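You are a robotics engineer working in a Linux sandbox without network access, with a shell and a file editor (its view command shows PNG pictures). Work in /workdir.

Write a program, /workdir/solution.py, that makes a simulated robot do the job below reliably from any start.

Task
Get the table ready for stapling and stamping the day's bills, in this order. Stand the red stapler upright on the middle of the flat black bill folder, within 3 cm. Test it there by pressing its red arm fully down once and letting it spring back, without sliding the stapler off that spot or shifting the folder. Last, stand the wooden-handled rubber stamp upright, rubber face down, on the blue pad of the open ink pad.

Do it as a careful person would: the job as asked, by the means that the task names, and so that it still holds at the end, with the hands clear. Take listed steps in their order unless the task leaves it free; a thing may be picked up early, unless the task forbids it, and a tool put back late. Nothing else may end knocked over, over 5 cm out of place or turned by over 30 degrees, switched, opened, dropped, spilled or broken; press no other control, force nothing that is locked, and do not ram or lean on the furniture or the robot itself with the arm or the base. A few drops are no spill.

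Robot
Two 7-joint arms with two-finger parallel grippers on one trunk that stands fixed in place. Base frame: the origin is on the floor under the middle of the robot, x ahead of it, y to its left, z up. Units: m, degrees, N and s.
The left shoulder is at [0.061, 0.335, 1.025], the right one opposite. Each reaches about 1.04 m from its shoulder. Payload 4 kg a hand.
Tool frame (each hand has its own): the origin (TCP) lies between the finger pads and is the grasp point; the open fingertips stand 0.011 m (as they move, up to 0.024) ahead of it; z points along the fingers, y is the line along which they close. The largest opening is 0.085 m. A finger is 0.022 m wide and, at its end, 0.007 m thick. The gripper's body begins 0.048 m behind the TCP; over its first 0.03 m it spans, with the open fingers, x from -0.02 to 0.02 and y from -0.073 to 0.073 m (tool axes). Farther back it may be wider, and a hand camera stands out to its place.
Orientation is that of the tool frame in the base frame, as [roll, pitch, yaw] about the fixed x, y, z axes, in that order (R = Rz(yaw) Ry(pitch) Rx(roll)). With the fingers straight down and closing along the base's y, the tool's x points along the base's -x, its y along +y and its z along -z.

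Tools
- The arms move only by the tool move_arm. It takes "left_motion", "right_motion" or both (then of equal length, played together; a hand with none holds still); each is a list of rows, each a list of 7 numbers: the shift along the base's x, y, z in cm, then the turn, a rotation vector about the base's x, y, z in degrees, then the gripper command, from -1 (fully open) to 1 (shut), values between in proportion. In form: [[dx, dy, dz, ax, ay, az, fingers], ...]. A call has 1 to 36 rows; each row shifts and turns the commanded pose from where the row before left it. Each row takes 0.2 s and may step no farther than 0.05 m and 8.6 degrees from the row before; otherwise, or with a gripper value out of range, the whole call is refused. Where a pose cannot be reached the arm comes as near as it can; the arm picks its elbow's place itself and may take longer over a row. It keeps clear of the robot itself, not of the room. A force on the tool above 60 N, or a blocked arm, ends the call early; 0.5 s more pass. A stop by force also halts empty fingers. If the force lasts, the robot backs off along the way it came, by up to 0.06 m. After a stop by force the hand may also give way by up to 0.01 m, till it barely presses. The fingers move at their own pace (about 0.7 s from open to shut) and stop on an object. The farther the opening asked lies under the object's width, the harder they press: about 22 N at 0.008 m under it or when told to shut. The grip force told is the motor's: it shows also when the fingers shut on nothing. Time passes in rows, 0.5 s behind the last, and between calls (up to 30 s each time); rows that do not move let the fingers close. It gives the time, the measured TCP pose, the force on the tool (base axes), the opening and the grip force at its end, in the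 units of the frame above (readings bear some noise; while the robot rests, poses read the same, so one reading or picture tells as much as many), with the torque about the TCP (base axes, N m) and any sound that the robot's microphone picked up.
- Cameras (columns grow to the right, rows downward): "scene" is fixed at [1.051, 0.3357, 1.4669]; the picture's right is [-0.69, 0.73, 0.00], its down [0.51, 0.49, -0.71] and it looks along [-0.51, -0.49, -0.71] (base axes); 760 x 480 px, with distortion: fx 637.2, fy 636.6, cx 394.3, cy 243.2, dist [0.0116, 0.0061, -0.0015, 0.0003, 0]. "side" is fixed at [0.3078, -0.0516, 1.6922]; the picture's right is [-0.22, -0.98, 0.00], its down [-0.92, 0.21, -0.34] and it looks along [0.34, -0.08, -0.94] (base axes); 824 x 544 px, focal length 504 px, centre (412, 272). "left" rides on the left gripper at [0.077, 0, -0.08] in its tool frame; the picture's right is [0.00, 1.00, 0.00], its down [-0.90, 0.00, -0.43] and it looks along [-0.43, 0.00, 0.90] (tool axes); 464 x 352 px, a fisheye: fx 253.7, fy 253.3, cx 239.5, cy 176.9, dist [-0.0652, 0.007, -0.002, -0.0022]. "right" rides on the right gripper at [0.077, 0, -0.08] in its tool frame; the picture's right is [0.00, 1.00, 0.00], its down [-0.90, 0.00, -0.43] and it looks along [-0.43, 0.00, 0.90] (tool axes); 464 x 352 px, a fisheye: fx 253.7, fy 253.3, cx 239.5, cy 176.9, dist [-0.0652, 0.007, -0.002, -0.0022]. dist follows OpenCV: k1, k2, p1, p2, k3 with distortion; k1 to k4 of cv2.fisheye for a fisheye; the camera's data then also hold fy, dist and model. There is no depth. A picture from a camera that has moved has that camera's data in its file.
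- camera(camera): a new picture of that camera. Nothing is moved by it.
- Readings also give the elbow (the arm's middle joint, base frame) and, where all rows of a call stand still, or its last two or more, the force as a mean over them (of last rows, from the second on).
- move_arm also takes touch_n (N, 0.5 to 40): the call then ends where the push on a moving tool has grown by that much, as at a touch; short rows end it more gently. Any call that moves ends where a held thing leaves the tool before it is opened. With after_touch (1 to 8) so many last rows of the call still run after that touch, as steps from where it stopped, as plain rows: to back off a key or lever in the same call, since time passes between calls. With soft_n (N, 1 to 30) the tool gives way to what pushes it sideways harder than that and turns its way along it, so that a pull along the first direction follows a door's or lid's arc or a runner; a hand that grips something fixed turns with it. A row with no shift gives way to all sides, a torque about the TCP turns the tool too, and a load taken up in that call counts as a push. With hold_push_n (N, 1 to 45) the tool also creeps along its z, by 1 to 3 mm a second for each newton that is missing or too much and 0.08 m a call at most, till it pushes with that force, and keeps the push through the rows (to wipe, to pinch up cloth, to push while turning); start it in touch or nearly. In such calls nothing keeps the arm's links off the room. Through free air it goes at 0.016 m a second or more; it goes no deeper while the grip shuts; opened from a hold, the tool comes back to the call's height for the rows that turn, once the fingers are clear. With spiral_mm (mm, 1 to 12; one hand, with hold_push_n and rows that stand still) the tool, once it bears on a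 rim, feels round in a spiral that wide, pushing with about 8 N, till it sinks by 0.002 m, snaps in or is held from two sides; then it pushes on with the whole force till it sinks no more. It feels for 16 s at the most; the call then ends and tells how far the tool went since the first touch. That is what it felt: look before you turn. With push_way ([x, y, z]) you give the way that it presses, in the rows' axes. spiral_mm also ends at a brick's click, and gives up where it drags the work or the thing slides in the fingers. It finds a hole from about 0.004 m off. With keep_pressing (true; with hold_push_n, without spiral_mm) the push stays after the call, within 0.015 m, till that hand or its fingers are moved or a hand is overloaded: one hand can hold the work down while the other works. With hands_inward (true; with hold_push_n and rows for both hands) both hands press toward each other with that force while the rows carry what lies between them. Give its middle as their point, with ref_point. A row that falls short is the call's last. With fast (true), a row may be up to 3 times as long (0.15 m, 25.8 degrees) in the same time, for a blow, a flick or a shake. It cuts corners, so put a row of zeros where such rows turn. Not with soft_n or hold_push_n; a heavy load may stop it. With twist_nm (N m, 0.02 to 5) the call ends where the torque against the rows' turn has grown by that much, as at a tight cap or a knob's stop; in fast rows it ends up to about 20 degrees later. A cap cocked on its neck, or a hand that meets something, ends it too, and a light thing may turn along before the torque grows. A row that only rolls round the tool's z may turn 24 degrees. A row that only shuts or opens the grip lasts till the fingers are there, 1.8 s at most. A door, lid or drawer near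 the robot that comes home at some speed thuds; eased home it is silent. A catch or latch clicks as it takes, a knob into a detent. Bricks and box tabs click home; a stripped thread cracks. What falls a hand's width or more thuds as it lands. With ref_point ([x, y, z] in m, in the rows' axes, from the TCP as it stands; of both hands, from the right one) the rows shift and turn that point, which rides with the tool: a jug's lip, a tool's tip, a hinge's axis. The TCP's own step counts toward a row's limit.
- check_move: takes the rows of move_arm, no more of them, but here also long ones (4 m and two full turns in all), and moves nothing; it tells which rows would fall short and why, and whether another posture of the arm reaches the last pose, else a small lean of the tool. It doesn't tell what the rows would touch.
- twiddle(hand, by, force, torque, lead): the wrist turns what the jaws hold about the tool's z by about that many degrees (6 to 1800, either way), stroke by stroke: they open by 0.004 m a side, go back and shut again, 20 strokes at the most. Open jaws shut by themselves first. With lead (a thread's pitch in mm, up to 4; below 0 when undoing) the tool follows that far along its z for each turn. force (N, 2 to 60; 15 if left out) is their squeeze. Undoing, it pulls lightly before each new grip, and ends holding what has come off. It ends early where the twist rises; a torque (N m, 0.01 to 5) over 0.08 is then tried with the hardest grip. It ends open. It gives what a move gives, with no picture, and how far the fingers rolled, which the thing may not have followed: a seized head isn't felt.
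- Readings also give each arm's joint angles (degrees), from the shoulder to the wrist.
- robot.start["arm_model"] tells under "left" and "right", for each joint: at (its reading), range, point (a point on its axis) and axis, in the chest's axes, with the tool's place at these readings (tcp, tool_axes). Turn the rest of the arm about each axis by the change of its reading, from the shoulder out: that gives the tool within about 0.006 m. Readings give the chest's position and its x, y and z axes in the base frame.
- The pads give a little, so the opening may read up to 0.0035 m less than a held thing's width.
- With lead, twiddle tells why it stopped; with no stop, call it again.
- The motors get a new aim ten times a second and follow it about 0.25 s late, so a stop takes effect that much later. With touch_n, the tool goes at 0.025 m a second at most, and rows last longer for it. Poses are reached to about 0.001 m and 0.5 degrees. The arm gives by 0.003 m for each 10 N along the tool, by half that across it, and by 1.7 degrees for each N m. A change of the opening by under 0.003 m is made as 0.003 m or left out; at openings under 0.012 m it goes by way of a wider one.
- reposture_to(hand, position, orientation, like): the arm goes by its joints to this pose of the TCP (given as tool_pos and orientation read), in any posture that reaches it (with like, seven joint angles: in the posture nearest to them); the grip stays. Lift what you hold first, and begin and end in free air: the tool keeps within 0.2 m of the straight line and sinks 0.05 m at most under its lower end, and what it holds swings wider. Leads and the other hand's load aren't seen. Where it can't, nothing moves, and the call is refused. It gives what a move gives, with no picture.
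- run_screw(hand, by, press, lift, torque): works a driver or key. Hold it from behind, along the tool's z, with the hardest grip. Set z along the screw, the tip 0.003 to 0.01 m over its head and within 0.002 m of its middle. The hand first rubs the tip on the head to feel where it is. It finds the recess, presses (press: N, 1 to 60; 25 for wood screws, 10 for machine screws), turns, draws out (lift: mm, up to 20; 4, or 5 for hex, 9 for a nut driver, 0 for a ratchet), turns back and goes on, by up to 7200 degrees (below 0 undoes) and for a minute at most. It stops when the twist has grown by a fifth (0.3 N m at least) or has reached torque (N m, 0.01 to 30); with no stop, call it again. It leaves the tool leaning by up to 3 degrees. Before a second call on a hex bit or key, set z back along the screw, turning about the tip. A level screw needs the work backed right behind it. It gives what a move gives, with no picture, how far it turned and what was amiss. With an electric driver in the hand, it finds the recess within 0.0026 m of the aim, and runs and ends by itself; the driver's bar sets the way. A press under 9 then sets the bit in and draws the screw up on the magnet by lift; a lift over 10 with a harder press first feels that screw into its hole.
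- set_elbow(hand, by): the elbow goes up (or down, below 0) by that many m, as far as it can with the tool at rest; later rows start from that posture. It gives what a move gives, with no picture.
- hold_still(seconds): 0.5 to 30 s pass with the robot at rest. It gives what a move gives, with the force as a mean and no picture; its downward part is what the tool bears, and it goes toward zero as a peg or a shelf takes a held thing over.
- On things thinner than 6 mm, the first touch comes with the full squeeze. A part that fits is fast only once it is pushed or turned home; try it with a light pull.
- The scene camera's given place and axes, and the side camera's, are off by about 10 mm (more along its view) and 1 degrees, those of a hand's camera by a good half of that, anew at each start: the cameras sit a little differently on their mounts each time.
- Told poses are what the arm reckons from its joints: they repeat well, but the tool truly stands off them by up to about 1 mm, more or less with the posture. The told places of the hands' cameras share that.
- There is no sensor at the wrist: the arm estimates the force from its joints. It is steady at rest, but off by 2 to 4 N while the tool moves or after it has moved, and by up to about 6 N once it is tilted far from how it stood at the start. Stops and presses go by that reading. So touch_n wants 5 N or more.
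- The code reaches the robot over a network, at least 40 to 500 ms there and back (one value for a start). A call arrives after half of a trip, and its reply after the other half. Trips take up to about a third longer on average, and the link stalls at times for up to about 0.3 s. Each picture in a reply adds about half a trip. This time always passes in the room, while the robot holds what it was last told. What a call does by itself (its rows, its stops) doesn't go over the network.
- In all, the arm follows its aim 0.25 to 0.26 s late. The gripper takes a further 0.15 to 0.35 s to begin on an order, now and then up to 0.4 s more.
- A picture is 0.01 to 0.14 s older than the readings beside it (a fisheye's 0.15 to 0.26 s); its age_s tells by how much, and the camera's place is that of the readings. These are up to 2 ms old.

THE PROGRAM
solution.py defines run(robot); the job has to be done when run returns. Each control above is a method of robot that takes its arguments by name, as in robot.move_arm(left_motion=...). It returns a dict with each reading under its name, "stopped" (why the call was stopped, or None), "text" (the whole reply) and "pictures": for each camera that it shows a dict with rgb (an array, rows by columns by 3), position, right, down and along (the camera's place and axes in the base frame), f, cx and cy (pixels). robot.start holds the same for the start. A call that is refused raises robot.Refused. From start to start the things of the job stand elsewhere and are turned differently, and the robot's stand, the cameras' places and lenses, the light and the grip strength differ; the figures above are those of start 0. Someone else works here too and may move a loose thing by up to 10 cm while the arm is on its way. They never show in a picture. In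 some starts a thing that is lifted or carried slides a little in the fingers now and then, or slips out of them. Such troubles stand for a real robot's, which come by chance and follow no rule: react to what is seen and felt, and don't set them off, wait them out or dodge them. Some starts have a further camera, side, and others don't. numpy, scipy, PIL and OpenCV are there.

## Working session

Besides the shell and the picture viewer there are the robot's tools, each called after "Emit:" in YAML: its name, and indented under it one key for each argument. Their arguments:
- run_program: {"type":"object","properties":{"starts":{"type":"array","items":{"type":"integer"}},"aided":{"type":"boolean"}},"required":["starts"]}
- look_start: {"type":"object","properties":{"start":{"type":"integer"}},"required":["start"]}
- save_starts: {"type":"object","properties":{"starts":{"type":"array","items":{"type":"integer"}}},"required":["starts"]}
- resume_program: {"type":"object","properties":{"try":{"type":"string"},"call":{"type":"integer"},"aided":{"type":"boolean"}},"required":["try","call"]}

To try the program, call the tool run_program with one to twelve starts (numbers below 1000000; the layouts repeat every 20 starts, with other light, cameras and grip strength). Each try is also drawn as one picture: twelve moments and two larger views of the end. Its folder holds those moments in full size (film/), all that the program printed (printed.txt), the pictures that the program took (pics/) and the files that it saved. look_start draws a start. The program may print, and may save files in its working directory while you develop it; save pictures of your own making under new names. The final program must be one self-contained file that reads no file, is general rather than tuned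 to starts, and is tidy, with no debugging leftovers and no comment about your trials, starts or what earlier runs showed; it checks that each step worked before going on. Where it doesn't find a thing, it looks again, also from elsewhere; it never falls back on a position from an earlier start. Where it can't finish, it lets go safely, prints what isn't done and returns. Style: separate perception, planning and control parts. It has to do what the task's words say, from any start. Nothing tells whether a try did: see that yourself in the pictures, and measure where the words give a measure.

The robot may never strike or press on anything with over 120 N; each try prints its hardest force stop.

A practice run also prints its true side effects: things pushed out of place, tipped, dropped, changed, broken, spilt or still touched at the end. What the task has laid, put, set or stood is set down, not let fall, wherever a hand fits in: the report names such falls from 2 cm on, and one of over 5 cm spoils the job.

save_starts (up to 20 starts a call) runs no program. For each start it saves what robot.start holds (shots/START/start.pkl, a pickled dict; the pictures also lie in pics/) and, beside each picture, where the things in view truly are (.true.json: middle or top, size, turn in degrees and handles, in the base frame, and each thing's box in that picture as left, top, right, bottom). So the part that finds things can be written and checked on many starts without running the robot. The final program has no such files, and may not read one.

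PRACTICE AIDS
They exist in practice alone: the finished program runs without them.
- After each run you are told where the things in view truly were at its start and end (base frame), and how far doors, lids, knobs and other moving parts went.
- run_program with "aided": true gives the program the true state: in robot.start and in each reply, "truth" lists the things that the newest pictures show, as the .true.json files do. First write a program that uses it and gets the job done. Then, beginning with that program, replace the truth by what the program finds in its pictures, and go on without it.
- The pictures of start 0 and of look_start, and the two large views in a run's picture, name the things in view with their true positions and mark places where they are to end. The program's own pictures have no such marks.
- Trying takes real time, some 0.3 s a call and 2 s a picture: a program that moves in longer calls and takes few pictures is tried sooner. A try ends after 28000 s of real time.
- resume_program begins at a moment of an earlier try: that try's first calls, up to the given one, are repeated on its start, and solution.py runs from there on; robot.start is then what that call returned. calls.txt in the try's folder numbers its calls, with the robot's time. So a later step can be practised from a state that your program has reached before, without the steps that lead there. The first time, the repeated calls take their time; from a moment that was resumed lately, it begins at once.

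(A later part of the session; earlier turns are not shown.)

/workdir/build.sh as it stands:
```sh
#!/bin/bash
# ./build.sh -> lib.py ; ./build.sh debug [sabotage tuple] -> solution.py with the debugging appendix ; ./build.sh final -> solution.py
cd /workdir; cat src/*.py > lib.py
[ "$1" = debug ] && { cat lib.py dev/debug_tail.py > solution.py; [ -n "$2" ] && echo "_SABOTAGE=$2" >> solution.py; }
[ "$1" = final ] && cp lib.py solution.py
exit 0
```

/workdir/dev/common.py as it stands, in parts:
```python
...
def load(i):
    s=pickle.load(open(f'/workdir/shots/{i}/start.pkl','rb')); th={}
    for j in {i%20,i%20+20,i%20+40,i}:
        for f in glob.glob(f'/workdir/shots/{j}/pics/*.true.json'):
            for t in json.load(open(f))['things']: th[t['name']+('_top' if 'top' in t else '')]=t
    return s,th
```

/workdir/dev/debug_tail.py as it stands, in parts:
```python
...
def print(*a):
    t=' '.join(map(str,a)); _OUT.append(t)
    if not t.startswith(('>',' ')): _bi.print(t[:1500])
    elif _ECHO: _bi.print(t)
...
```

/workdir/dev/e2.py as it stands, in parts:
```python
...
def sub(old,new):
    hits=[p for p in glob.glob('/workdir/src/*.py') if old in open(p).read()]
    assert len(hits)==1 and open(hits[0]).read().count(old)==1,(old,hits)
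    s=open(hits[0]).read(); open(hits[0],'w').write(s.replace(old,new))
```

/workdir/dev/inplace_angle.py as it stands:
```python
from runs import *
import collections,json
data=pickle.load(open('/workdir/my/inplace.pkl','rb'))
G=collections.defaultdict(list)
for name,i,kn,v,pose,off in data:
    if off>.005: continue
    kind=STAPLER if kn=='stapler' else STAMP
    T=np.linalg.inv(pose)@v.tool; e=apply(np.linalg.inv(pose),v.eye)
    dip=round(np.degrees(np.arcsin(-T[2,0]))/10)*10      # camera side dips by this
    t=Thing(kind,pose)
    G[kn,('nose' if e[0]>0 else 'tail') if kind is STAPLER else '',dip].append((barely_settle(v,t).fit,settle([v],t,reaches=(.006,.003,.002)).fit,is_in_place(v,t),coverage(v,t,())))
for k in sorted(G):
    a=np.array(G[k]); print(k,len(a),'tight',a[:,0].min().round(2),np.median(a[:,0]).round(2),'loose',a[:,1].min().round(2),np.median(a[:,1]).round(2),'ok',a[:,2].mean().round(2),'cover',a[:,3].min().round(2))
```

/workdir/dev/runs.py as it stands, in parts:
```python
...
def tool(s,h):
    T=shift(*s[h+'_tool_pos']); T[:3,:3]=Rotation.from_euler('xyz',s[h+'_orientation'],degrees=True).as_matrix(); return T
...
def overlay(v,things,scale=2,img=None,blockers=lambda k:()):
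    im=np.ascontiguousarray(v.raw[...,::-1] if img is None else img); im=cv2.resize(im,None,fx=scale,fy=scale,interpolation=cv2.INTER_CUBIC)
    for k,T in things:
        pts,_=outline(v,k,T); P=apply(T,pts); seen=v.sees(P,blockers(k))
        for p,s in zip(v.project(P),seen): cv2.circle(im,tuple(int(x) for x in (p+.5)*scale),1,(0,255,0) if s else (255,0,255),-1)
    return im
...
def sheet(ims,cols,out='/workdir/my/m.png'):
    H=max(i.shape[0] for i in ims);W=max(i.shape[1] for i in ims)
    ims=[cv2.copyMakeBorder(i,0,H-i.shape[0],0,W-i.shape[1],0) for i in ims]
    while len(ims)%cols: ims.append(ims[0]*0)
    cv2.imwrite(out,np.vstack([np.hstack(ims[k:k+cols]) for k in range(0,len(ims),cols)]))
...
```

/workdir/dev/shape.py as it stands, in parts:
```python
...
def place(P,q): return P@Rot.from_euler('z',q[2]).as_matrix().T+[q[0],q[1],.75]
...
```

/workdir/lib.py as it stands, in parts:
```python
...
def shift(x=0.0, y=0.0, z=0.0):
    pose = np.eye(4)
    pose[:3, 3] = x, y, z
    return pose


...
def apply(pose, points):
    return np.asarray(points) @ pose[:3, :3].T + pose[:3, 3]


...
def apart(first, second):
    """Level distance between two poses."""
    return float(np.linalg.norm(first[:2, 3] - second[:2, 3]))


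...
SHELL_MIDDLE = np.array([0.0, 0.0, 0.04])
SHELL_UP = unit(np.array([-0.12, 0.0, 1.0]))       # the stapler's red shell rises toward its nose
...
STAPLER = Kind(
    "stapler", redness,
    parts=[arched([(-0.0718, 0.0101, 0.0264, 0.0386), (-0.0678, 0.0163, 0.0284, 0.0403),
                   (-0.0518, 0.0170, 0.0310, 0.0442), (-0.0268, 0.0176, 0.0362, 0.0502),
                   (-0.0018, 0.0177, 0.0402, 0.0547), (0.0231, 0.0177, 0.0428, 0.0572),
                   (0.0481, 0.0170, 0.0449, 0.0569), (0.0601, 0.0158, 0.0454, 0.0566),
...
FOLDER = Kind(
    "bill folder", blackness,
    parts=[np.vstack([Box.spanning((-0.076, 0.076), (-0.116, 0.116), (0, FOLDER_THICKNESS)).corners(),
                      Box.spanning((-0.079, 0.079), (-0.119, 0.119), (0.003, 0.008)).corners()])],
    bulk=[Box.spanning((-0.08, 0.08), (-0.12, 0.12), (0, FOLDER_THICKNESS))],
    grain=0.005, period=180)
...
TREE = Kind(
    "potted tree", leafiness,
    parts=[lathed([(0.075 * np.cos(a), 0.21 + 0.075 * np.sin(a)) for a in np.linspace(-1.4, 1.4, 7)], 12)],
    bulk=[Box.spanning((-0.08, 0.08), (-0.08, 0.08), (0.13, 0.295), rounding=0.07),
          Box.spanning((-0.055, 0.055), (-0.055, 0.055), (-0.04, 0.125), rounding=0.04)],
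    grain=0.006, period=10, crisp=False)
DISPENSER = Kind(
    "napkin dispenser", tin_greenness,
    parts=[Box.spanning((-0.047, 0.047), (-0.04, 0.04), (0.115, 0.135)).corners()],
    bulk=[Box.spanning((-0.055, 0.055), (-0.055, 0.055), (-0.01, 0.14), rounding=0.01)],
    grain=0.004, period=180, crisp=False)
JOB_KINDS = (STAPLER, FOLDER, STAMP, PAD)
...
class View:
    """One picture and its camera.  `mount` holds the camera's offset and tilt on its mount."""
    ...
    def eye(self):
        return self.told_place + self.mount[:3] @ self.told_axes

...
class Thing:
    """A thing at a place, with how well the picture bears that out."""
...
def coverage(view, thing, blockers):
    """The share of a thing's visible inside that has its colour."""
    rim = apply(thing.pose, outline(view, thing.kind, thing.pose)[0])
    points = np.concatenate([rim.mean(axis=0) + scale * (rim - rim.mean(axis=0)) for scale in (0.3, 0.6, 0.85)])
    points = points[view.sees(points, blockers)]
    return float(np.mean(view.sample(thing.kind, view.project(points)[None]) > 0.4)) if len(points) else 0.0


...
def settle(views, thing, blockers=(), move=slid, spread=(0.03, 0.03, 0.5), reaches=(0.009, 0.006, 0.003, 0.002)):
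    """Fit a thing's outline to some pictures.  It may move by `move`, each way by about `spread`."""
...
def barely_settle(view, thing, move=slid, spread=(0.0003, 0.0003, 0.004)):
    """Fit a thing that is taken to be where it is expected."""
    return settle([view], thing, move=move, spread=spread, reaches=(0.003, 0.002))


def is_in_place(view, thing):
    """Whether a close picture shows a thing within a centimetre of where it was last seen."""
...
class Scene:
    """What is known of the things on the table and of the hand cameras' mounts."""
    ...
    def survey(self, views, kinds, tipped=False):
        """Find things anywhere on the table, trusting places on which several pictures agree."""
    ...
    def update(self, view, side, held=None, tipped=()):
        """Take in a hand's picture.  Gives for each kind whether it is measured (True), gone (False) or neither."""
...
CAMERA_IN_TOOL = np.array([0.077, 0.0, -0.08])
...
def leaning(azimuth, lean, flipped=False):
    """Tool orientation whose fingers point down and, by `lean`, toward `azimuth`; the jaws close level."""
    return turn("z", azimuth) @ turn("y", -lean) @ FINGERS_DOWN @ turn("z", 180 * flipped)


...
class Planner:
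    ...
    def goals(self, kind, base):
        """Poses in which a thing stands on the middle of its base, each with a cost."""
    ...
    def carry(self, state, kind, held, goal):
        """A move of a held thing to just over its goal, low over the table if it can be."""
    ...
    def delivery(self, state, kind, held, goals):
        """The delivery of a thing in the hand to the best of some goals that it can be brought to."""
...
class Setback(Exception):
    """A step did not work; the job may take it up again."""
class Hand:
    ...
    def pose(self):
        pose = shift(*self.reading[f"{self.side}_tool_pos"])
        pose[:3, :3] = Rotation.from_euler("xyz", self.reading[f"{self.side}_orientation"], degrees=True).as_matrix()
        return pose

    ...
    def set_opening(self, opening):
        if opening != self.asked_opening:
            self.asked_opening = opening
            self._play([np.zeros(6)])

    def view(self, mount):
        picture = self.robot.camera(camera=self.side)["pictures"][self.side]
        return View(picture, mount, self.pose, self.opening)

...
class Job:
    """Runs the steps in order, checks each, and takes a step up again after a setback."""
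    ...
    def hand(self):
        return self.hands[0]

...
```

```bash
cd /workdir/dev && export OMP_NUM_THREADS=1 OPENBLAS_NUM_THREADS=1 && df -h /workdir | tail -1 && du -sh /workdir && time python3 inplace_data.py && python3 inplace_angle.py
```

```text
/dev/vda        252G  2.6G   79G   4% /
1.1G	/workdir
014_start60 skip TypeError("'NoneType' object is not subscriptable")
014_start61 skip TypeError("'NoneType' object is not subscriptable")
014_start62 skip TypeError("'NoneType' object is not subscriptable")
014_start63 skip TypeError("'NoneType' object is not subscriptable")
014_start64 skip TypeError("'NoneType' object is not subscriptable")
014_start65 skip TypeError("'NoneType' object is not subscriptable")
014_start66 skip TypeError("'NoneType' object is not subscriptable")
014_start67 skip TypeError("'NoneType' object is not subscriptable")
014_start68 skip TypeError("'NoneType' object is not subscriptable")
014_start69 skip TypeError("'NoneType' object is not subscriptable")
014_start70 skip TypeError("'NoneType' object is not subscriptable")
014_start71 skip TypeError("'NoneType' object is not subscriptable")
015_start13 skip TypeError("'NoneType' object is not subscriptable")
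015_start20 skip TypeError("'NoneType' object is not subscriptable")
015_start37 skip TypeError("'NoneType' object is not subscriptable")
015_start4 skip TypeError("'NoneType' object is not subscriptable")
015_start72 skip TypeError("'NoneType' object is not subscriptable")
015_start73 skip TypeError("'NoneType' object is not subscriptable")
015_start74 skip TypeError("'NoneType' object is not subscriptable")
015_start75 skip TypeError("'NoneType' object is not subscriptable")
015_start76 skip TypeError("'NoneType' object is not subscriptable")
015_start77 skip TypeError("'NoneType' object is not subscriptable")
015_start78 skip TypeError("'NoneType' object is not subscriptable")
015_start79 skip TypeError("'NoneType' object is not subscriptable")
016_start12 skip TypeError("'NoneType' object is not subscriptable")
016_start13 skip TypeError("'NoneType' object is not subscriptable")
016_start15 skip TypeError("'NoneType' object is not subscriptable")
016_start20 skip TypeError("'NoneType' object is not subscriptable")
016_start34 skip TypeError("'NoneType' object is not subscriptable")
016_start35 skip TypeError("'NoneType' object is not subscriptable")
016_start4 skip TypeError("'NoneType' object is not subscriptable")
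016_start5 skip TypeError("'NoneType' object is not subscriptable")
016_start54 skip TypeError("'NoneType' object is not subscriptable")
016_start6 skip TypeError("'NoneType' object is not subscriptable")
016_start74 skip TypeError("'NoneType' object is not subscriptable")
016_start78 skip TypeError("'NoneType' object is not subscriptable")
018_start74 skip IndexError('list index out of range')
019_start14 skip TypeError("'NoneType' object is not subscriptable")
019_start16 skip TypeError("'NoneType' object is not subscriptable")
019_start2 skip TypeError("'NoneType' object is not subscriptable")
019_start3 skip TypeError("'NoneType' object is not subscriptable")
019_start8 skip TypeError("'NoneType' object is not subscriptable")
019_start9 skip TypeError("'NoneType' object is not subscriptable")
021_start111 skip IndexError('list index out of range')
022_start111 skip IndexError('list index out of range')
023_start21 skip TypeError("'NoneType' object is not subscriptable")
023_start22 skip TypeError("'NoneType' object is not subscriptable")
023_start23 skip TypeError("'NoneType' object is not subscriptable")
023_start25 skip TypeError("'NoneType' object is not subscriptable")
023_start26 skip TypeError("'NoneType' object is not subscriptable")
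023_start27 skip TypeError("'NoneType' object is not subscriptable")
023_start28 skip TypeError("'NoneType' object is not subscriptable")
023_start29 skip TypeError("'NoneType' object is not subscriptable")
023_start30 skip TypeError("'NoneType' object is not subscriptable")
023_start31 skip TypeError("'NoneType' object is not subscriptable")
023_start32 skip TypeError("'NoneType' object is not subscriptable")
023_start39 skip TypeError("'NoneType' object is not subscriptable")
024_start21 skip TypeError("'NoneType' object is not subscriptable")
024_start22 skip TypeError("'NoneType' object is not subscriptable")
024_start25 skip TypeError("'NoneType' object is not subscriptable")
024_start41 skip TypeError("'NoneType' object is not subscriptable")
024_start42 skip TypeError("'NoneType' object is not subscriptable")
024_start43 skip TypeError("'NoneType' object is not subscriptable")
024_start44 skip TypeError("'NoneType' object is not subscriptable")
024_start47 skip TypeError("'NoneType' object is not subscriptable")
024_start48 skip TypeError("'NoneType' object is not subscriptable")
024_start51 skip TypeError("'NoneType' object is not subscriptable")
024_start57 skip TypeError("'NoneType' object is not subscriptable")
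024_start58 skip TypeError("'NoneType' object is not subscriptable")
0 0 0[ WARN:0@0.534] global loadsave.cpp:275 findDecoder imread_('/workdir/runs/014_start60/pics/000_scene.png'): can't open/read file: check file path/integrity
[ WARN:0@0.542] global loadsave.cpp:275 findDecoder imread_('/workdir/runs/014_start61/pics/000_scene.png'): can't open/read file: check file path/integrity
[ WARN:0@0.545] global loadsave.cpp:275 findDecoder imread_('/workdir/runs/014_start62/pics/000_scene.png'): can't open/read file: check file path/integrity
[ WARN:0@0.547] global loadsave.cpp:275 findDecoder imread_('/workdir/runs/014_start63/pics/000_scene.png'): can't open/read file: check file path/integrity
[ WARN:0@0.549] global loadsave.cpp:275 findDecoder imread_('/workdir/runs/014_start64/pics/000_scene.png'): can't open/read file: check file path/integrity
[ WARN:0@0.552] global loadsave.cpp:275 findDecoder imread_('/workdir/runs/014_start65/pics/000_scene.png'): can't open/read file: check file path/integrity
[ WARN:0@0.555] global loadsave.cpp:275 findDecoder imread_('/workdir/runs/014_start66/pics/000_scene.png'): can't open/read file: check file path/integrity
[ WARN:0@0.557] global loadsave.cpp:275 findDecoder imread_('/workdir/runs/014_start67/pics/000_scene.png'): can't open/read file: check file path/integrity
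[ WARN:0@0.559] global loadsave.cpp:275 findDecoder imread_('/workdir/runs/014_start68/pics/000_scene.png'): can't open/read file: check file path/integrity
[ WARN:0@0.561] global loadsave.cpp:275 findDecoder imread_('/workdir/runs/014_start69/pics/000_scene.png'): can't open/read file: check file path/integrity
[ WARN:0@0.564] global loadsave.cpp:275 findDecoder imread_('/workdir/runs/014_start70/pics/000_scene.png'): can't open/read file: check file path/integrity
[ WARN:0@0.566] global loadsave.cpp:275 findDecoder imread_('/workdir/runs/014_start71/pics/000_scene.png'): can't open/read file: check file path/integrity
[ WARN:0@0.571] global loadsave.cpp:275 findDecoder imread_('/workdir/runs/015_start13/pics/000_scene.png'): can't open/read file: check file path/integrity
[ WARN:0@0.577] global loadsave.cpp:275 findDecoder imread_('/workdir/runs/015_start20/pics/000_scene.png'): can't open/read file: check file path/integrity
[ WARN:0@0.581] global loadsave.cpp:275 findDecoder imread_('/workdir/runs/015_start37/pics/000_scene.png'): can't open/read file: check file path/integrity
[ WARN:0@0.586] global loadsave.cpp:275 findDecoder imread_('/workdir/runs/015_start4/pics/000_scene.png'): can't open/read file: check file path/integrity
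[ WARN:0@0.590] global loadsave.cpp:275 findDecoder imread_('/workdir/runs/015_start72/pics/000_scene.png'): can't open/read file: check file path/integrity
[ WARN:0@0.593] global loadsave.cpp:275 findDecoder imread_('/workdir/runs/015_start73/pics/000_scene.png'): can't open/read file: check file path/integrity
[ WARN:0@0.595] global loadsave.cpp:275 findDecoder imread_('/workdir/runs/015_start74/pics/000_scene.png'): can't open/read file: check file path/integrity
[ WARN:0@0.598] global loadsave.cpp:275 findDecoder imread_('/workdir/runs/015_start75/pics/000_scene.png'): can't open/read file: check file path/integrity
[ WARN:0@0.601] global loadsave.cpp:275 findDecoder imread_('/workdir/runs/015_start76/pics/000_scene.png'): can't open/read file: check file path/integrity
[ WARN:0@0.605] global loadsave.cpp:275 findDecoder imread_('/workdir/runs/015_start77/pics/000_scene.png'): can't open/read file: check file path/integrity
[ WARN:0@0.609] global loadsave.cpp:275 findDecoder imread_('/workdir/runs/015_start78/pics/000_scene.png'): can't open/read file: check file path/integrity
[ WARN:0@0.614] global loadsave.cpp:275 findDecoder imread_('/workdir/runs/015_start79/pics/000_scene.png'): can't open/read file: check file path/integrity
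[ WARN:0@0.617] global loadsave.cpp:275 findDecoder imread_('/workdir/runs/016_start12/pics/000_scene.png'): can't open/read file: check file path/integrity
[ WARN:0@0.620] global loadsave.cpp:275 findDecoder imread_('/workdir/runs/016_start13/pics/000_scene.png'): can't open/read file: check file path/integrity
[ WARN:0@0.623] global loadsave.cpp:275 findDecoder imread_('/workdir/runs/016_start15/pics/000_scene.png'): can't open/read file: check file path/integrity
[ WARN:0@0.626] global loadsave.cpp:275 findDecoder imread_('/workdir/runs/016_start20/pics/000_scene.png'): can't open/read file: check file path/integrity
[ WARN:0@0.629] global loadsave.cpp:275 findDecoder imread_('/workdir/runs/016_start34/pics/000_scene.png'): can't open/read file: check file path/integrity
[ WARN:0@0.632] global loadsave.cpp:275 findDecoder imread_('/workdir/runs/016_start35/pics/000_scene.png'): can't open/read file: check file path/integrity
[ WARN:0@0.635] global loadsave.cpp:275 findDecoder imread_('/workdir/runs/016_start4/pics/000_scene.png'): can't open/read file: check file path/integrity
[ WARN:0@0.644] global loadsave.cpp:275 findDecoder imread_('/workdir/runs/016_start5/pics/000_scene.png'): can't open/read file: check file path/integrity
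[ WARN:0@0.649] global loadsave.cpp:275 findDecoder imread_('/workdir/runs/016_start54/pics/000_scene.png'): can't open/read file: check file path/integrity
[ WARN:0@0.652] global loadsave.cpp:275 findDecoder imread_('/workdir/runs/016_start6/pics/000_scene.png'): can't open/read file: check file path/integrity
[ WARN:0@0.655] global loadsave.cpp:275 findDecoder imread_('/workdir/runs/016_start74/pics/000_scene.png'): can't open/read file: check file path/integrity
[ WARN:0@0.662] global loadsave.cpp:275 findDecoder imread_('/workdir/runs/016_start78/pics/000_scene.png'): can't open/read file: check file path/integrity
[ WARN:0@0.670] global loadsave.cpp:275 findDecoder imread_('/workdir/runs/019_start14/pics/000_scene.png'): can't open/read file: check file path/integrity
[ WARN:0@0.674] global loadsave.cpp:275 findDecoder imread_('/workdir/runs/019_start16/pics/000_scene.png'): can't open/read file: check file path/integrity
[ WARN:0@0.679] global loadsave.cpp:275 findDecoder imread_('/workdir/runs/019_start2/pics/000_scene.png'): can't open/read file: check file path/integrity
[ WARN:0@0.682] global loadsave.cpp:275 findDecoder imread_('/workdir/runs/019_start3/pics/000_scene.png'): can't open/read file: check file path/integrity
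[ WARN:0@0.686] global loadsave.cpp:275 findDecoder imread_('/workdir/runs/019_start8/pics/000_scene.png'): can't open/read file: check file path/integrity
[ WARN:0@0.689] global loadsave.cpp:275 findDecoder imread_('/workdir/runs/019_start9/pics/000_scene.png'): can't open/read file: check file path/integrity
[ WARN:0@0.712] global loadsave.cpp:275 findDecoder imread_('/workdir/runs/023_start21/pics/000_scene.png'): can't open/read file: check file path/integrity
[ WARN:0@0.727] global loadsave.cpp:275 findDecoder imread_('/workdir/runs/023_start22/pics/000_scene.png'): can't open/read file: check file path/integrity
[ WARN:0@0.737] global loadsave.cpp:275 findDecoder imread_('/workdir/runs/023_start23/pics/000_scene.png'): can't open/read file: check file path/integrity
[ WARN:0@0.747] global loadsave.cpp:275 findDecoder imread_('/workdir/runs/023_start25/pics/000_scene.png'): can't open/read file: check file path/integrity
[ WARN:0@0.752] global loadsave.cpp:275 findDecoder imread_('/workdir/runs/023_start26/pics/000_scene.png'): can't open/read file: check file path/integrity
[ WARN:0@0.760] global loadsave.cpp:275 findDecoder imread_('/workdir/runs/023_start27/pics/000_scene.png'): can't open/read file: check file path/integrity
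[ WARN:0@0.771] global loadsave.cpp:275 findDecoder imread_('/workdir/runs/023_start28/pics/000_scene.png'): can't open/read file: check file path/integrity
[ WARN:0@0.780] global loadsave.cpp:275 findDecoder imread_('/workdir/runs/023_start29/pics/000_scene.png'): can't open/read file: check file path/integrity
[ WARN:0@0.788] global loadsave.cpp:275 findDecoder imread_('/workdir/runs/023_start30/pics/000_scene.png'): can't open/read file: check file path/integrity
[ WARN:0@0.794] global loadsave.cpp:275 findDecoder imread_('/workdir/runs/023_start31/pics/000_scene.png'): can't open/read file: check file path/integrity
[ WARN:0@0.803] global loadsave.cpp:275 findDecoder imread_('/workdir/runs/023_start32/pics/000_scene.png'): can't open/read file: check file path/integrity
[ WARN:0@0.811] global loadsave.cpp:275 findDecoder imread_('/workdir/runs/023_start39/pics/000_scene.png'): can't open/read file: check file path/integrity
[ WARN:0@0.817] global loadsave.cpp:275 findDecoder imread_('/workdir/runs/024_start21/pics/000_scene.png'): can't open/read file: check file path/integrity
[ WARN:0@0.821] global loadsave.cpp:275 findDecoder imread_('/workdir/runs/024_start22/pics/000_scene.png'): can't open/read file: check file path/integrity
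[ WARN:0@0.826] global loadsave.cpp:275 findDecoder imread_('/workdir/runs/024_start25/pics/000_scene.png'): can't open/read file: check file path/integrity
[ WARN:0@0.831] global loadsave.cpp:275 findDecoder imread_('/workdir/runs/024_start41/pics/000_scene.png'): can't open/read file: check file path/integrity
[ WARN:0@0.834] global loadsave.cpp:275 findDecoder imread_('/workdir/runs/024_start42/pics/000_scene.png'): can't open/read file: check file path/integrity
[ WARN:0@0.838] global loadsave.cpp:275 findDecoder imread_('/workdir/runs/024_start43/pics/000_scene.png'): can't open/read file: check file path/integrity
[ WARN:0@0.841] global loadsave.cpp:275 findDecoder imread_('/workdir/runs/024_start44/pics/000_scene.png'): can't open/read file: check file path/integrity
[ WARN:0@0.846] global loadsave.cpp:275 findDecoder imread_('/workdir/runs/024_start47/pics/000_scene.png'): can't open/read file: check file path/integrity
[ WARN:0@0.851] global loadsave.cpp:275 findDecoder imread_('/workdir/runs/024_start48/pics/000_scene.png'): can't open/read file: check file path/integrity
[ WARN:0@0.857] global loadsave.cpp:275 findDecoder imread_('/workdir/runs/024_start51/pics/000_scene.png'): can't open/read file: check file path/integrity
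[ WARN:0@0.862] global loadsave.cpp:275 findDecoder imread_('/workdir/runs/024_start57/pics/000_scene.png'): can't open/read file: check file path/integrity
[ WARN:0@0.866] global loadsave.cpp:275 findDecoder imread_('/workdir/runs/024_start58/pics/000_scene.png'): can't open/read file: check file path/integrity

real	0m1.156s
user	0m1.056s
sys	0m0.058s
```

```bash
cd /workdir/dev && export OMP_NUM_THREADS=1 OPENBLAS_NUM_THREADS=1 && for d in ../runs/*; do [ -f $d/pics/000_scene.png ] && echo -n "$(basename $d) "; done; echo; cat replay_survey.py; cat > close_data.py <<'EOF'
"""From runs without logs: the close picture before each stapler grip, with the pose measured in the pictures before it."""
from runs import *
import json
from multiprocessing import Pool
CAM=np.eye(4); CAM[:3,:3]=Rotation.from_matrix(np.array([[0,1,0],[-.9025,0,-.4306],[-.4306,0,.9025]]).T).as_matrix(); CAM[:3,3]=CAMERA_IN_TOOL
def pic(f,S,opening=.085):
    p=json.load(open(f[:-4]+'.json')); p['rgb']=cv2.imread(f)[...,::-1].copy(); c=f[:-4].split('_')[-1]
    if c not in S.mounts: return c,View(p)
    T=shift(*p['position']); T[:3,:3]=Rotation.from_matrix(np.array([p['right'],p['down'],p['along']]).T).as_matrix()
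    v=View(p,S.mounts[c],T@np.linalg.inv(CAM),opening); v.raw=p['rgb']; return c,v
def one(d):
    S=Scene(); fs=[f for f in sorted(glob.glob(d+'/pics/*.png')) if '/000_' not in f]; out=[]
    n=max(i for i,f in enumerate(fs[:6]) if 'scene' in f or 'side' in f)+3
    S.survey([pic(f,S)[1] for f in fs[:n]],(TREE,DISPENSER)+JOB_KINDS)
    if STAPLER not in S.things: return out
    for f in fs[n:]:
        c,v=pic(f,S)
        if v.tool is None: continue
        z=v.tool[2,3]-.75
        if z<.05:
            c,v=pic(f,S,.064); v.mount=v.mount.copy(); v._colours={}
            out.append((os.path.basename(d),os.path.basename(f)[:3],v,S.things[STAPLER].pose.copy()))
        elif z<.108:
            if apart(v.tool,S.things[FOLDER].pose)<.03: break
        else: S.update(v,c,tipped={STAPLER} if out else ())
    return out
if __name__=='__main__':
    ds=[d for d in sorted(glob.glob('/workdir/runs/0*')) if os.path.exists(d+'/pics/000_scene.png') and 'start161' not in d]
    R=sum(Pool(2).map(one,ds,1),[]); pickle.dump(R,open('/workdir/my/close.pkl','wb')); print(len(R))
EOF
time python3 close_data.py 2>&1 | tail -5
```

```text
030_start15 030_start161 030_start169 030_start170 030_start171 030_start172 030_start173 030_start175 030_start176 030_start177 030_start178 030_start69 031_start200 031_start201 031_start202 031_start203 031_start204 031_start205 031_start206 031_start207 031_start208 031_start211 031_start214 031_start219 
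from runs import *
import json
CAM=np.eye(4); CAM[:3,:3]=Rotation.from_matrix(np.array([[0,1,0],[-.9,0,-.43],[-.43,0,.9]]).T).as_matrix(); CAM[:3,3]=CAMERA_IN_TOOL
def view_of(f,S):
    p=json.load(open(f[:-4]+'.json')); p['rgb']=cv2.imread(f)[...,::-1].copy(); c=f[:-4].split('_')[-1]
    if c in('left','right'):
        T=shift(*p['position']); T[:3,:3]=Rotation.from_matrix(np.array([p['right'],p['down'],p['along']]).T).as_matrix()
        v=View(p,S.mounts[c],T@np.linalg.inv(CAM),.085)
    else: v=View(p)
    v.raw=p['rgb']; return v
def survey_views(name,S):
    fs=sorted(f for f in glob.glob(f'/workdir/runs/{name}/pics/*.png') if not os.path.basename(f).startswith('000'))
    n=5+any('side' in f for f in fs)
    return [view_of(f,S) for f in fs[:n]]
if __name__=='__main__':
    S=Scene(); V=survey_views(sys.argv[1],S)
    for k in (TREE,DISPENSER)+JOB_KINDS:
        for i,v in enumerate(V):
            print(k.name,i,[(np.round(t.pose[:2,3],3).tolist(),round(heading(t.pose)),round(merit(t),2)) for t in S.search(v,k) if S._has_room(t)][:3])
        S.survey(V,[k]); t=S.things.get(k); print('=>',k.name,t and (np.round(t.pose[:3,3],3),round(heading(t.pose))))
38
real	2m42.493s
user	5m4.718s
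sys	0m4.144s
```

```bash
cd /workdir/dev && export OMP_NUM_THREADS=1 OPENBLAS_NUM_THREADS=1 && cat > inplace_angle.py <<'EOF'
from runs import *
rows=[]
for name,i,v,pose in pickle.load(open('/workdir/my/close.pkl','rb')):
    T=np.linalg.inv(pose)@v.tool; e=apply(np.linalg.inv(pose),v.eye); t=Thing(STAPLER,pose)
    dip=round(np.degrees(np.arcsin(-T[2,0]))); lo=settle([v],t,reaches=(.006,.003,.002))
    rows.append(('nose' if e[0]>0 else 'tail',dip,name,i,'tcp',(T[:3,3]*1e3).round().tolist(),'tight %.2f loose %.2f by %.0f cover %.2f'%(barely_settle(v,t).fit,lo.fit,1e3*apart(lo.pose,pose),coverage(v,t,())),bool(is_in_place(v,t))))
for r in sorted(rows): print(*r)
EOF
python3 inplace_angle.py
```

```text
nose 0 030_start15 032 tcp [-2.0, -1.0, 40.0] tight 0.86 loose 0.85 by 0 cover 1.00 True
nose 0 030_start169 030 tcp [-3.0, -1.0, 41.0] tight 0.00 loose 0.00 by 0 cover 0.00 False
nose 0 030_start169 053 tcp [-3.0, -2.0, 40.0] tight 0.83 loose 0.83 by 0 cover 1.00 True
nose 0 030_start170 030 tcp [-3.0, -2.0, 41.0] tight 0.87 loose 0.87 by 0 cover 1.00 True
nose 0 030_start172 055 tcp [-3.0, -1.0, 41.0] tight 0.75 loose 0.74 by 0 cover 1.00 True
nose 0 030_start173 030 tcp [-2.0, -1.0, 41.0] tight 0.00 loose 0.00 by 0 cover 0.00 False
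nose 0 030_start173 053 tcp [-3.0, -1.0, 39.0] tight 0.84 loose 0.83 by 0 cover 0.98 True
nose 0 030_start175 029 tcp [-3.0, -1.0, 40.0] tight 0.73 loose 0.73 by 0 cover 1.00 True
nose 0 030_start178 030 tcp [-2.0, -2.0, 40.0] tight 0.83 loose 0.85 by 1 cover 1.00 True
nose 0 030_start69 032 tcp [-3.0, -1.0, 41.0] tight 0.00 loose 0.00 by 0 cover 0.00 False
nose 0 030_start69 055 tcp [-3.0, -2.0, 40.0] tight 0.79 loose 0.81 by 1 cover 0.99 True
nose 0 031_start203 029 tcp [-2.0, -1.0, 40.0] tight 0.59 loose 0.66 by 2 cover 1.00 True
nose 0 031_start204 030 tcp [-2.0, -2.0, 40.0] tight 0.73 loose 0.82 by 2 cover 1.00 True
nose 0 031_start205 029 tcp [-3.0, -1.0, 40.0] tight 0.86 loose 0.86 by 0 cover 1.00 True
nose 0 031_start208 029 tcp [-3.0, -2.0, 40.0] tight 0.80 loose 0.81 by 1 cover 1.00 True
nose 0 031_start208 082 tcp [-2.0, -2.0, 40.0] tight 0.85 loose 0.84 by 1 cover 1.00 True
nose 0 031_start219 053 tcp [-3.0, -1.0, 40.0] tight 0.74 loose 0.76 by 1 cover 1.00 True
nose 10 030_start176 107 tcp [-4.0, -2.0, 41.0] tight 0.83 loose 0.84 by 1 cover 1.00 True
nose 10 030_start176 132 tcp [-2.0, -1.0, 41.0] tight 0.86 loose 0.86 by 2 cover 1.00 True
nose 10 030_start177 031 tcp [-3.0, -1.0, 41.0] tight 0.84 loose 0.85 by 0 cover 1.00 True
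nose 10 031_start219 030 tcp [-3.0, -2.0, 40.0] tight 0.00 loose 0.00 by 0 cover 0.00 False
nose 20 030_start176 029 tcp [-3.0, -2.0, 41.0] tight 0.01 loose 0.25 by 25 cover 0.19 False
nose 40 031_start206 056 tcp [-5.0, -1.0, 42.0] tight 0.30 loose 0.51 by 13 cover 0.82 False
nose 40 031_start206 076 tcp [-6.0, -2.0, 41.0] tight 0.15 loose 0.50 by 16 cover 0.87 False
tail -40 031_start200 029 tcp [-5.0, 1.0, 42.0] tight 0.70 loose 0.73 by 1 cover 1.00 True
tail -40 031_start214 029 tcp [-7.0, 1.0, 42.0] tight 0.85 loose 0.84 by 0 cover 1.00 True
tail -30 030_start176 052 tcp [-5.0, 2.0, 42.0] tight 0.89 loose 0.89 by 1 cover 1.00 True
tail -30 030_start176 080 tcp [-5.0, 2.0, 41.0] tight 0.84 loose 0.84 by 0 cover 1.00 True
tail -20 031_start206 029 tcp [-5.0, 2.0, 40.0] tight 0.78 loose 0.80 by 1 cover 0.96 True
tail -20 031_start206 095 tcp [-4.0, 2.0, 40.0] tight 0.84 loose 0.85 by 0 cover 0.97 True
tail -10 030_start171 029 tcp [-4.0, 2.0, 41.0] tight 0.77 loose 0.78 by 0 cover 1.00 True
tail -10 031_start201 029 tcp [-4.0, 2.0, 40.0] tight 0.90 loose 0.91 by 1 cover 1.00 True
tail -10 031_start211 029 tcp [-3.0, 1.0, 36.0] tight 0.84 loose 0.89 by 1 cover 1.00 True
tail 0 030_start172 029 tcp [-3.0, 2.0, 40.0] tight 0.83 loose 0.84 by 1 cover 1.00 True
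tail 0 031_start202 029 tcp [-4.0, 1.0, 39.0] tight 0.06 loose 0.14 by 26 cover 0.00 False
tail 0 031_start202 052 tcp [-3.0, 2.0, 40.0] tight 0.85 loose 0.85 by 0 cover 1.00 True
tail 0 031_start207 029 tcp [-3.0, 2.0, 40.0] tight 0.94 loose 0.95 by 1 cover 0.99 True
tail 0 031_start208 056 tcp [-3.0, 1.0, 40.0] tight 0.80 loose 0.81 by 1 cover 1.00 True
```

```bash
cd /workdir && cat runs/0{19,2,3}*/printed.txt 2>/dev/null | sed -E 's/row [0-9]+/row N/' | sort | uniq -c | sort -rn | cut -c1-170 | head -30; grep -c "stamp is not between" runs/*/printed.txt | grep -v ":0"; cat > dev/stamp_leans.py <<'EOF'
from runs import *
import collections
C=collections.Counter()
for d in sorted(glob.glob('/workdir/runs/0*_start*')):
    if int(os.path.basename(d)[:3])<15 or not os.path.exists(d+'/log.pkl'): continue
    L=pickle.load(open(d+'/log.pkl','rb')); prev={'left':.085,'right':.085}
    for m,kw,r in L:
        if 'left_width' not in r: continue
        for h in prev:
            w=r[h+'_width']
            if prev[h]>.045 and .024<w<.04:
                T=tool(r,h); C['stapler' if w>.0328 else 'stamp',int(round(np.degrees(np.arcsin(-T[2,0]))/10)*10)]+=1
            prev[h]=w
for k in sorted(C): print(k,C[k])
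EOF
cd dev && python3 stamp_leans.py; cat e2.py
```

```text
     97 The job is done.
     23 Setback: sabotage.
     20 Setback: the left hand did not finish a move: stopped in row N (left hand): the held thing left the tool; the commanded pose is now the measured one.
     16 Setback: the stapler is not between the fingers.
     12 Setback: no hand can reach the stamp.
     11 Setback: the stamp is not between the fingers.
      8 SABOTAGE stamp -50
      7 Setback: zero-size array to reduction operation minimum which has no identity.
      7 Setback: the stamp does not stand well on the ink pad yet.
      6 SABOTAGE stamp 50
      6 SABOTAGE stamp 0
      6 OFFSET -0.03
      5 left_grasp_force: 0.1
      5 Setback: the stamp can't be found.
      4 Setback: the fingers met something on the way to the stapler.
      4 Not done: standing the stamp on the ink pad; checking that the stapler still stands in its place.
      3 model True every row is in reach
      3 Setback: the stamp is not clearly seen.
      2 t: 14.8
      2 model False left hand would fall short: row N (row 13: joint 4 at its end (1 is at the shoulder); short by 0.016 m and 0.0 degrees; no clear posture reaches the l
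      2 left_width: 0.0853
      2 left_width: 0.0852
      2 left_width: 0.0851
      2 left_tool_pos: [0.411, 0.4853, 1.12]
      2 left_orientation: [-179.8, 0.1, -120.3]
      2 left_joint angles: [-32.8, 9.8, -10.7, 82.2, 1.7, 87.9, 142.5]
      2 left_elbow: [0.116, 0.3729, 1.44]
      2 SABOTAGE stamp -35
      1 t: 18.9
      1 t: 18.4
runs/013_start21/printed.txt:1
runs/021_start111/printed.txt:6
runs/023_start22/printed.txt:5
('stamp', -50) 12
('stamp', -40) 15
('stamp', -30) 2
('stamp', -20) 5
('stamp', -10) 4
('stamp', 0) 4
('stamp', 10) 3
('stamp', 20) 13
('stamp', 30) 11
('stamp', 40) 13
('stamp', 50) 8
('stapler', -40) 7
('stapler', -30) 1
('stapler', -20) 3
('stapler', -10) 4
('stapler', 0) 39
('stapler', 10) 5
('stapler', 20) 1
import glob
def sub(old,new):
    hits=[p for p in glob.glob('/workdir/src/*.py') if old in open(p).read()]
    assert len(hits)==1 and open(hits[0]).read().count(old)==1,(old,hits)
    s=open(hits[0]).read(); open(hits[0],'w').write(s.replace(old,new))
```

```bash
cd /workdir/dev && export OMP_NUM_THREADS=1 OPENBLAS_NUM_THREADS=1 && cat > show206.py <<'EOF'
from runs import *
import lib
ims=[]
D=[d for d in pickle.load(open('/workdir/my/close.pkl','rb')) if d[0]=='031_start206' and d[1] in('056','076')]
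for whole in (False,True):
    if whole: lib.coloured_parts=lambda kind,pose,eye:[apply(pose,p)-eye for p in kind.parts]
    for name,i,v,pose in D:
        t=Thing(STAPLER,pose); ray=apply(np.linalg.inv(pose),v.eye)-SHELL_MIDDLE; lo=settle([v],t,reaches=(.006,.003,.002))
        print(whole,i,(ray*1e3).round(1),round(1e3*ray@SHELL_UP,1),'tight %.2f loose %.2f by %.0f'%(barely_settle(v,t).fit,lo.fit,1e3*apart(lo.pose,pose)),is_in_place(v,t))
        ims.append(overlay(v,[(STAPLER,pose)],scale=2)[300:,200:760])
sheet(ims,2)
EOF
python3 show206.py
```

```text
False 056 [111.1   5.2  10.7] -2.6 tight 0.30 loose 0.51 by 13 False
False 076 [109.4   3.8  10.5] -2.7 tight 0.15 loose 0.50 by 16 False
True 056 [111.1   5.2  10.7] -2.6 tight 0.36 loose 0.48 by 14 False
True 076 [109.4   3.8  10.5] -2.7 tight 0.33 loose 0.36 by 9 False
```

View /workdir/my/m.png

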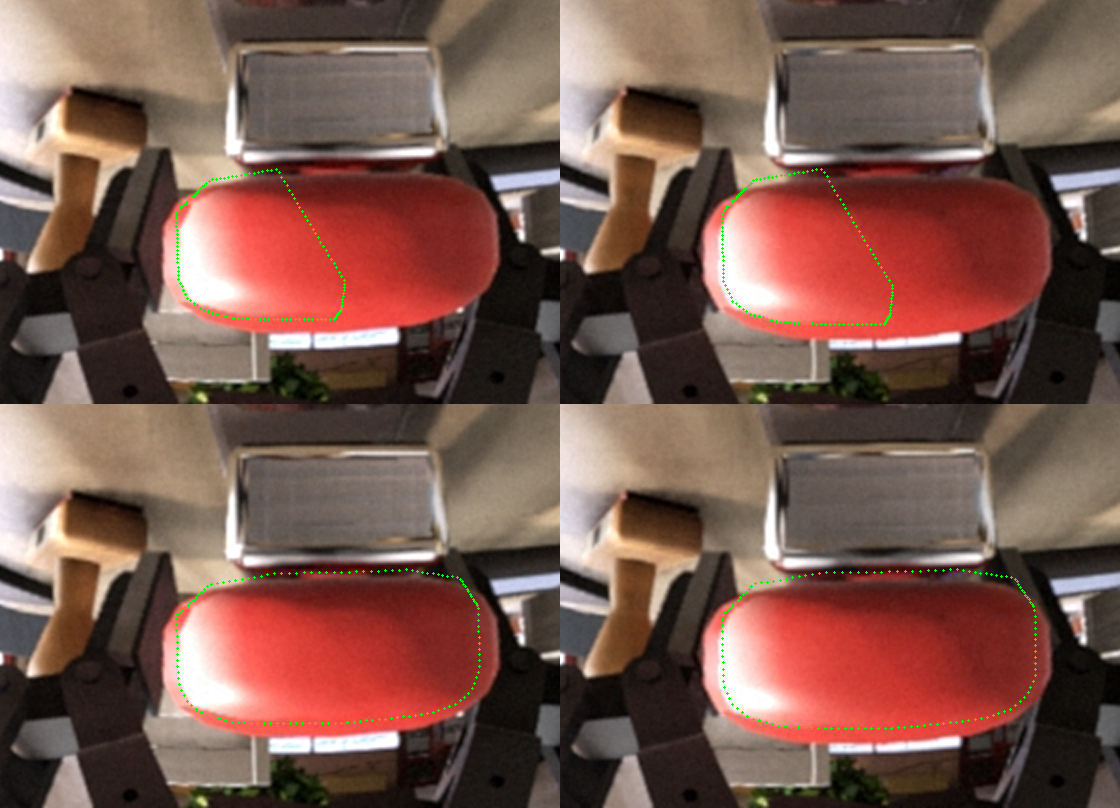

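```bash
cd /workdir/dev && export OMP_NUM_THREADS=1 OPENBLAS_NUM_THREADS=1 && python3 - <<'EOF'
from e2 import sub
sub('''        square = leaning(0, lean, flipped) @ shift(z=0.003)
        for skew, roll in product((0, -10, 10), (0, -5, 5, -10, 10, -20, 20)):
            cost = 0.012 * abs(lean) + 0.08 * abs(skew) + 0.12 * abs(roll) + 2000 * offset ** 2
''','''        square = leaning(0, lean, flipped) @ shift(z=0.003)
        end_on = apply(square, CAMERA_IN_TOOL)[2] < 0.04        # so low a camera can't measure the shell
        for skew, roll in product((0, -10, 10), (0, -5, 5, -10, 10, -20, 20)):
            cost = 0.012 * abs(lean) + 0.08 * abs(skew) + 0.12 * abs(roll) + 2000 * offset ** 2 + 4.0 * end_on
''')
sub('''        if not is_in_place(hand.view(self.scene.mounts[hand.side]), thing):
            raise Setback(f"the {kind.name} is not between the fingers")
        hand.set_opening(0.0)
''','''        self.check_between_fingers(thing)
        hand.set_opening(0.0)
''')
sub('''    def pick_up(self, kind, base):
''','''    def check_between_fingers(self, thing):
        """Take a last look before the jaws shut.  A doubt is settled if the thing was measured anew at that place."""
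        settled = thing.kind in self.doubted and apart(self.doubted[thing.kind], thing.pose) < 0.005
        if not settled and not is_in_place(self.hand.view(self.scene.mounts[self.hand.side]), thing):
            self.doubted[thing.kind] = thing.pose
            raise Setback(f"the {thing.kind.name} is not between the fingers")

    def pick_up(self, kind, base):
''')
sub('''        self.stapler_tested = False

    @property''','''        self.doubted = {}           # for each kind, where the last look before a grip did not show it
        self.stapler_tested = False

    @property''')
EOF
cd /workdir && ./build.sh && python3 - <<'EOF'
from lib import *
for lean in range(-40,41,10):
    print(lean,[round(apply(leaning(0,lean,f)@shift(z=.003),CAMERA_IN_TOOL)[2],3) for f in (False,True)])
EOF
cat > dev/mock_dips.py <<'EOF'
import sys; sys.path[:0]=['.','dev']
from mock_job import *
ho=Job.hover_over
def hover_over(s,kind,base):
    g=ho(s,kind,base)
    if kind is STAPLER: print('DIP%d'%round(np.degrees(np.arcsin(-g.reach[2,0])),-1),'COST%.0f'%g.cost)
    return g
Job.hover_over=hover_over
bt=Job.bring_to
def bring_to(s,kind,base):
    d=s.planner.delivery(s.hand.state,*s.load,s.planner.goals(kind,base))
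    if d and d.carry.climbs: print('CLIMB'+kind.name)
    return bt(s,kind,base)
Job.bring_to=bring_to
Pool(2).map(one,range(int(sys.argv[1]),int(sys.argv[2])),1)
EOF
timeout 560 python3 dev/mock_dips.py 0 200 > my/mock_dips.txt 2>&1; wc -l my/mock_dips.txt; grep -c "The job is done" my/mock_dips.txt; grep -oE "DIP-?[0-9]+|COST[0-9]+|CLIMB[a-z]+|Setback[^|]*" my/mock_dips.txt | sort | uniq -c
```

```text
-40 [np.float64(0.108), np.float64(0.009)]
-30 [np.float64(0.105), np.float64(0.028)]
-20 [np.float64(0.099), np.float64(0.046)]
-10 [np.float64(0.089), np.float64(0.062)]
0 [np.float64(0.077), np.float64(0.077)]
10 [np.float64(0.062), np.float64(0.089)]
20 [np.float64(0.046), np.float64(0.099)]
30 [np.float64(0.028), np.float64(0.105)]
40 [np.float64(0.009), np.float64(0.108)]
200 my/mock_dips.txt
200
      9 CLIMBstapler
    187 COST0
     13 COST1
     29 DIP-10
      7 DIP-20
      5 DIP-30
     24 DIP-40
    106 DIP0
     19 DIP10
     10 DIP20
      2 Setback: the stamp does not stand well on the ink pad yet. 
```

```bash
cd /workdir && ./build.sh final && cp solution.py my/solution_v032.py && rm -rf my/src_v032 && cp -r src my/src_v032 && diff my/solution_v030.py solution.py; awk 'length>120' solution.py | wc -l; python3 -m pyflakes solution.py 2>&1 | head
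```

```text
1001a1002
>         end_on = apply(square, CAMERA_IN_TOOL)[2] < 0.04        # so low a camera can't measure the shell
1003c1004
<             cost = 0.012 * abs(lean) + 0.08 * abs(skew) + 0.12 * abs(roll) + 2000 * offset ** 2
---
>             cost = 0.012 * abs(lean) + 0.08 * abs(skew) + 0.12 * abs(roll) + 2000 * offset ** 2 + 4.0 * end_on
1497a1499
>         self.doubted = {}           # for each kind, where the last look before a grip did not show it
1646a1649,1655
>     def check_between_fingers(self, thing):
>         """Take a last look before the jaws shut.  A doubt is settled if the thing was measured anew at that place."""
>         settled = thing.kind in self.doubted and apart(self.doubted[thing.kind], thing.pose) < 0.005
>         if not settled and not is_in_place(self.hand.view(self.scene.mounts[self.hand.side]), thing):
>             self.doubted[thing.kind] = thing.pose
>             raise Setback(f"the {thing.kind.name} is not between the fingers")
> 
1656,1657c1665
<         if not is_in_place(hand.view(self.scene.mounts[hand.side]), thing):
<             raise Setback(f"the {kind.name} is not between the fingers")
---
>         self.check_between_fingers(thing)
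0
python3.13: No module named pyflakes
```

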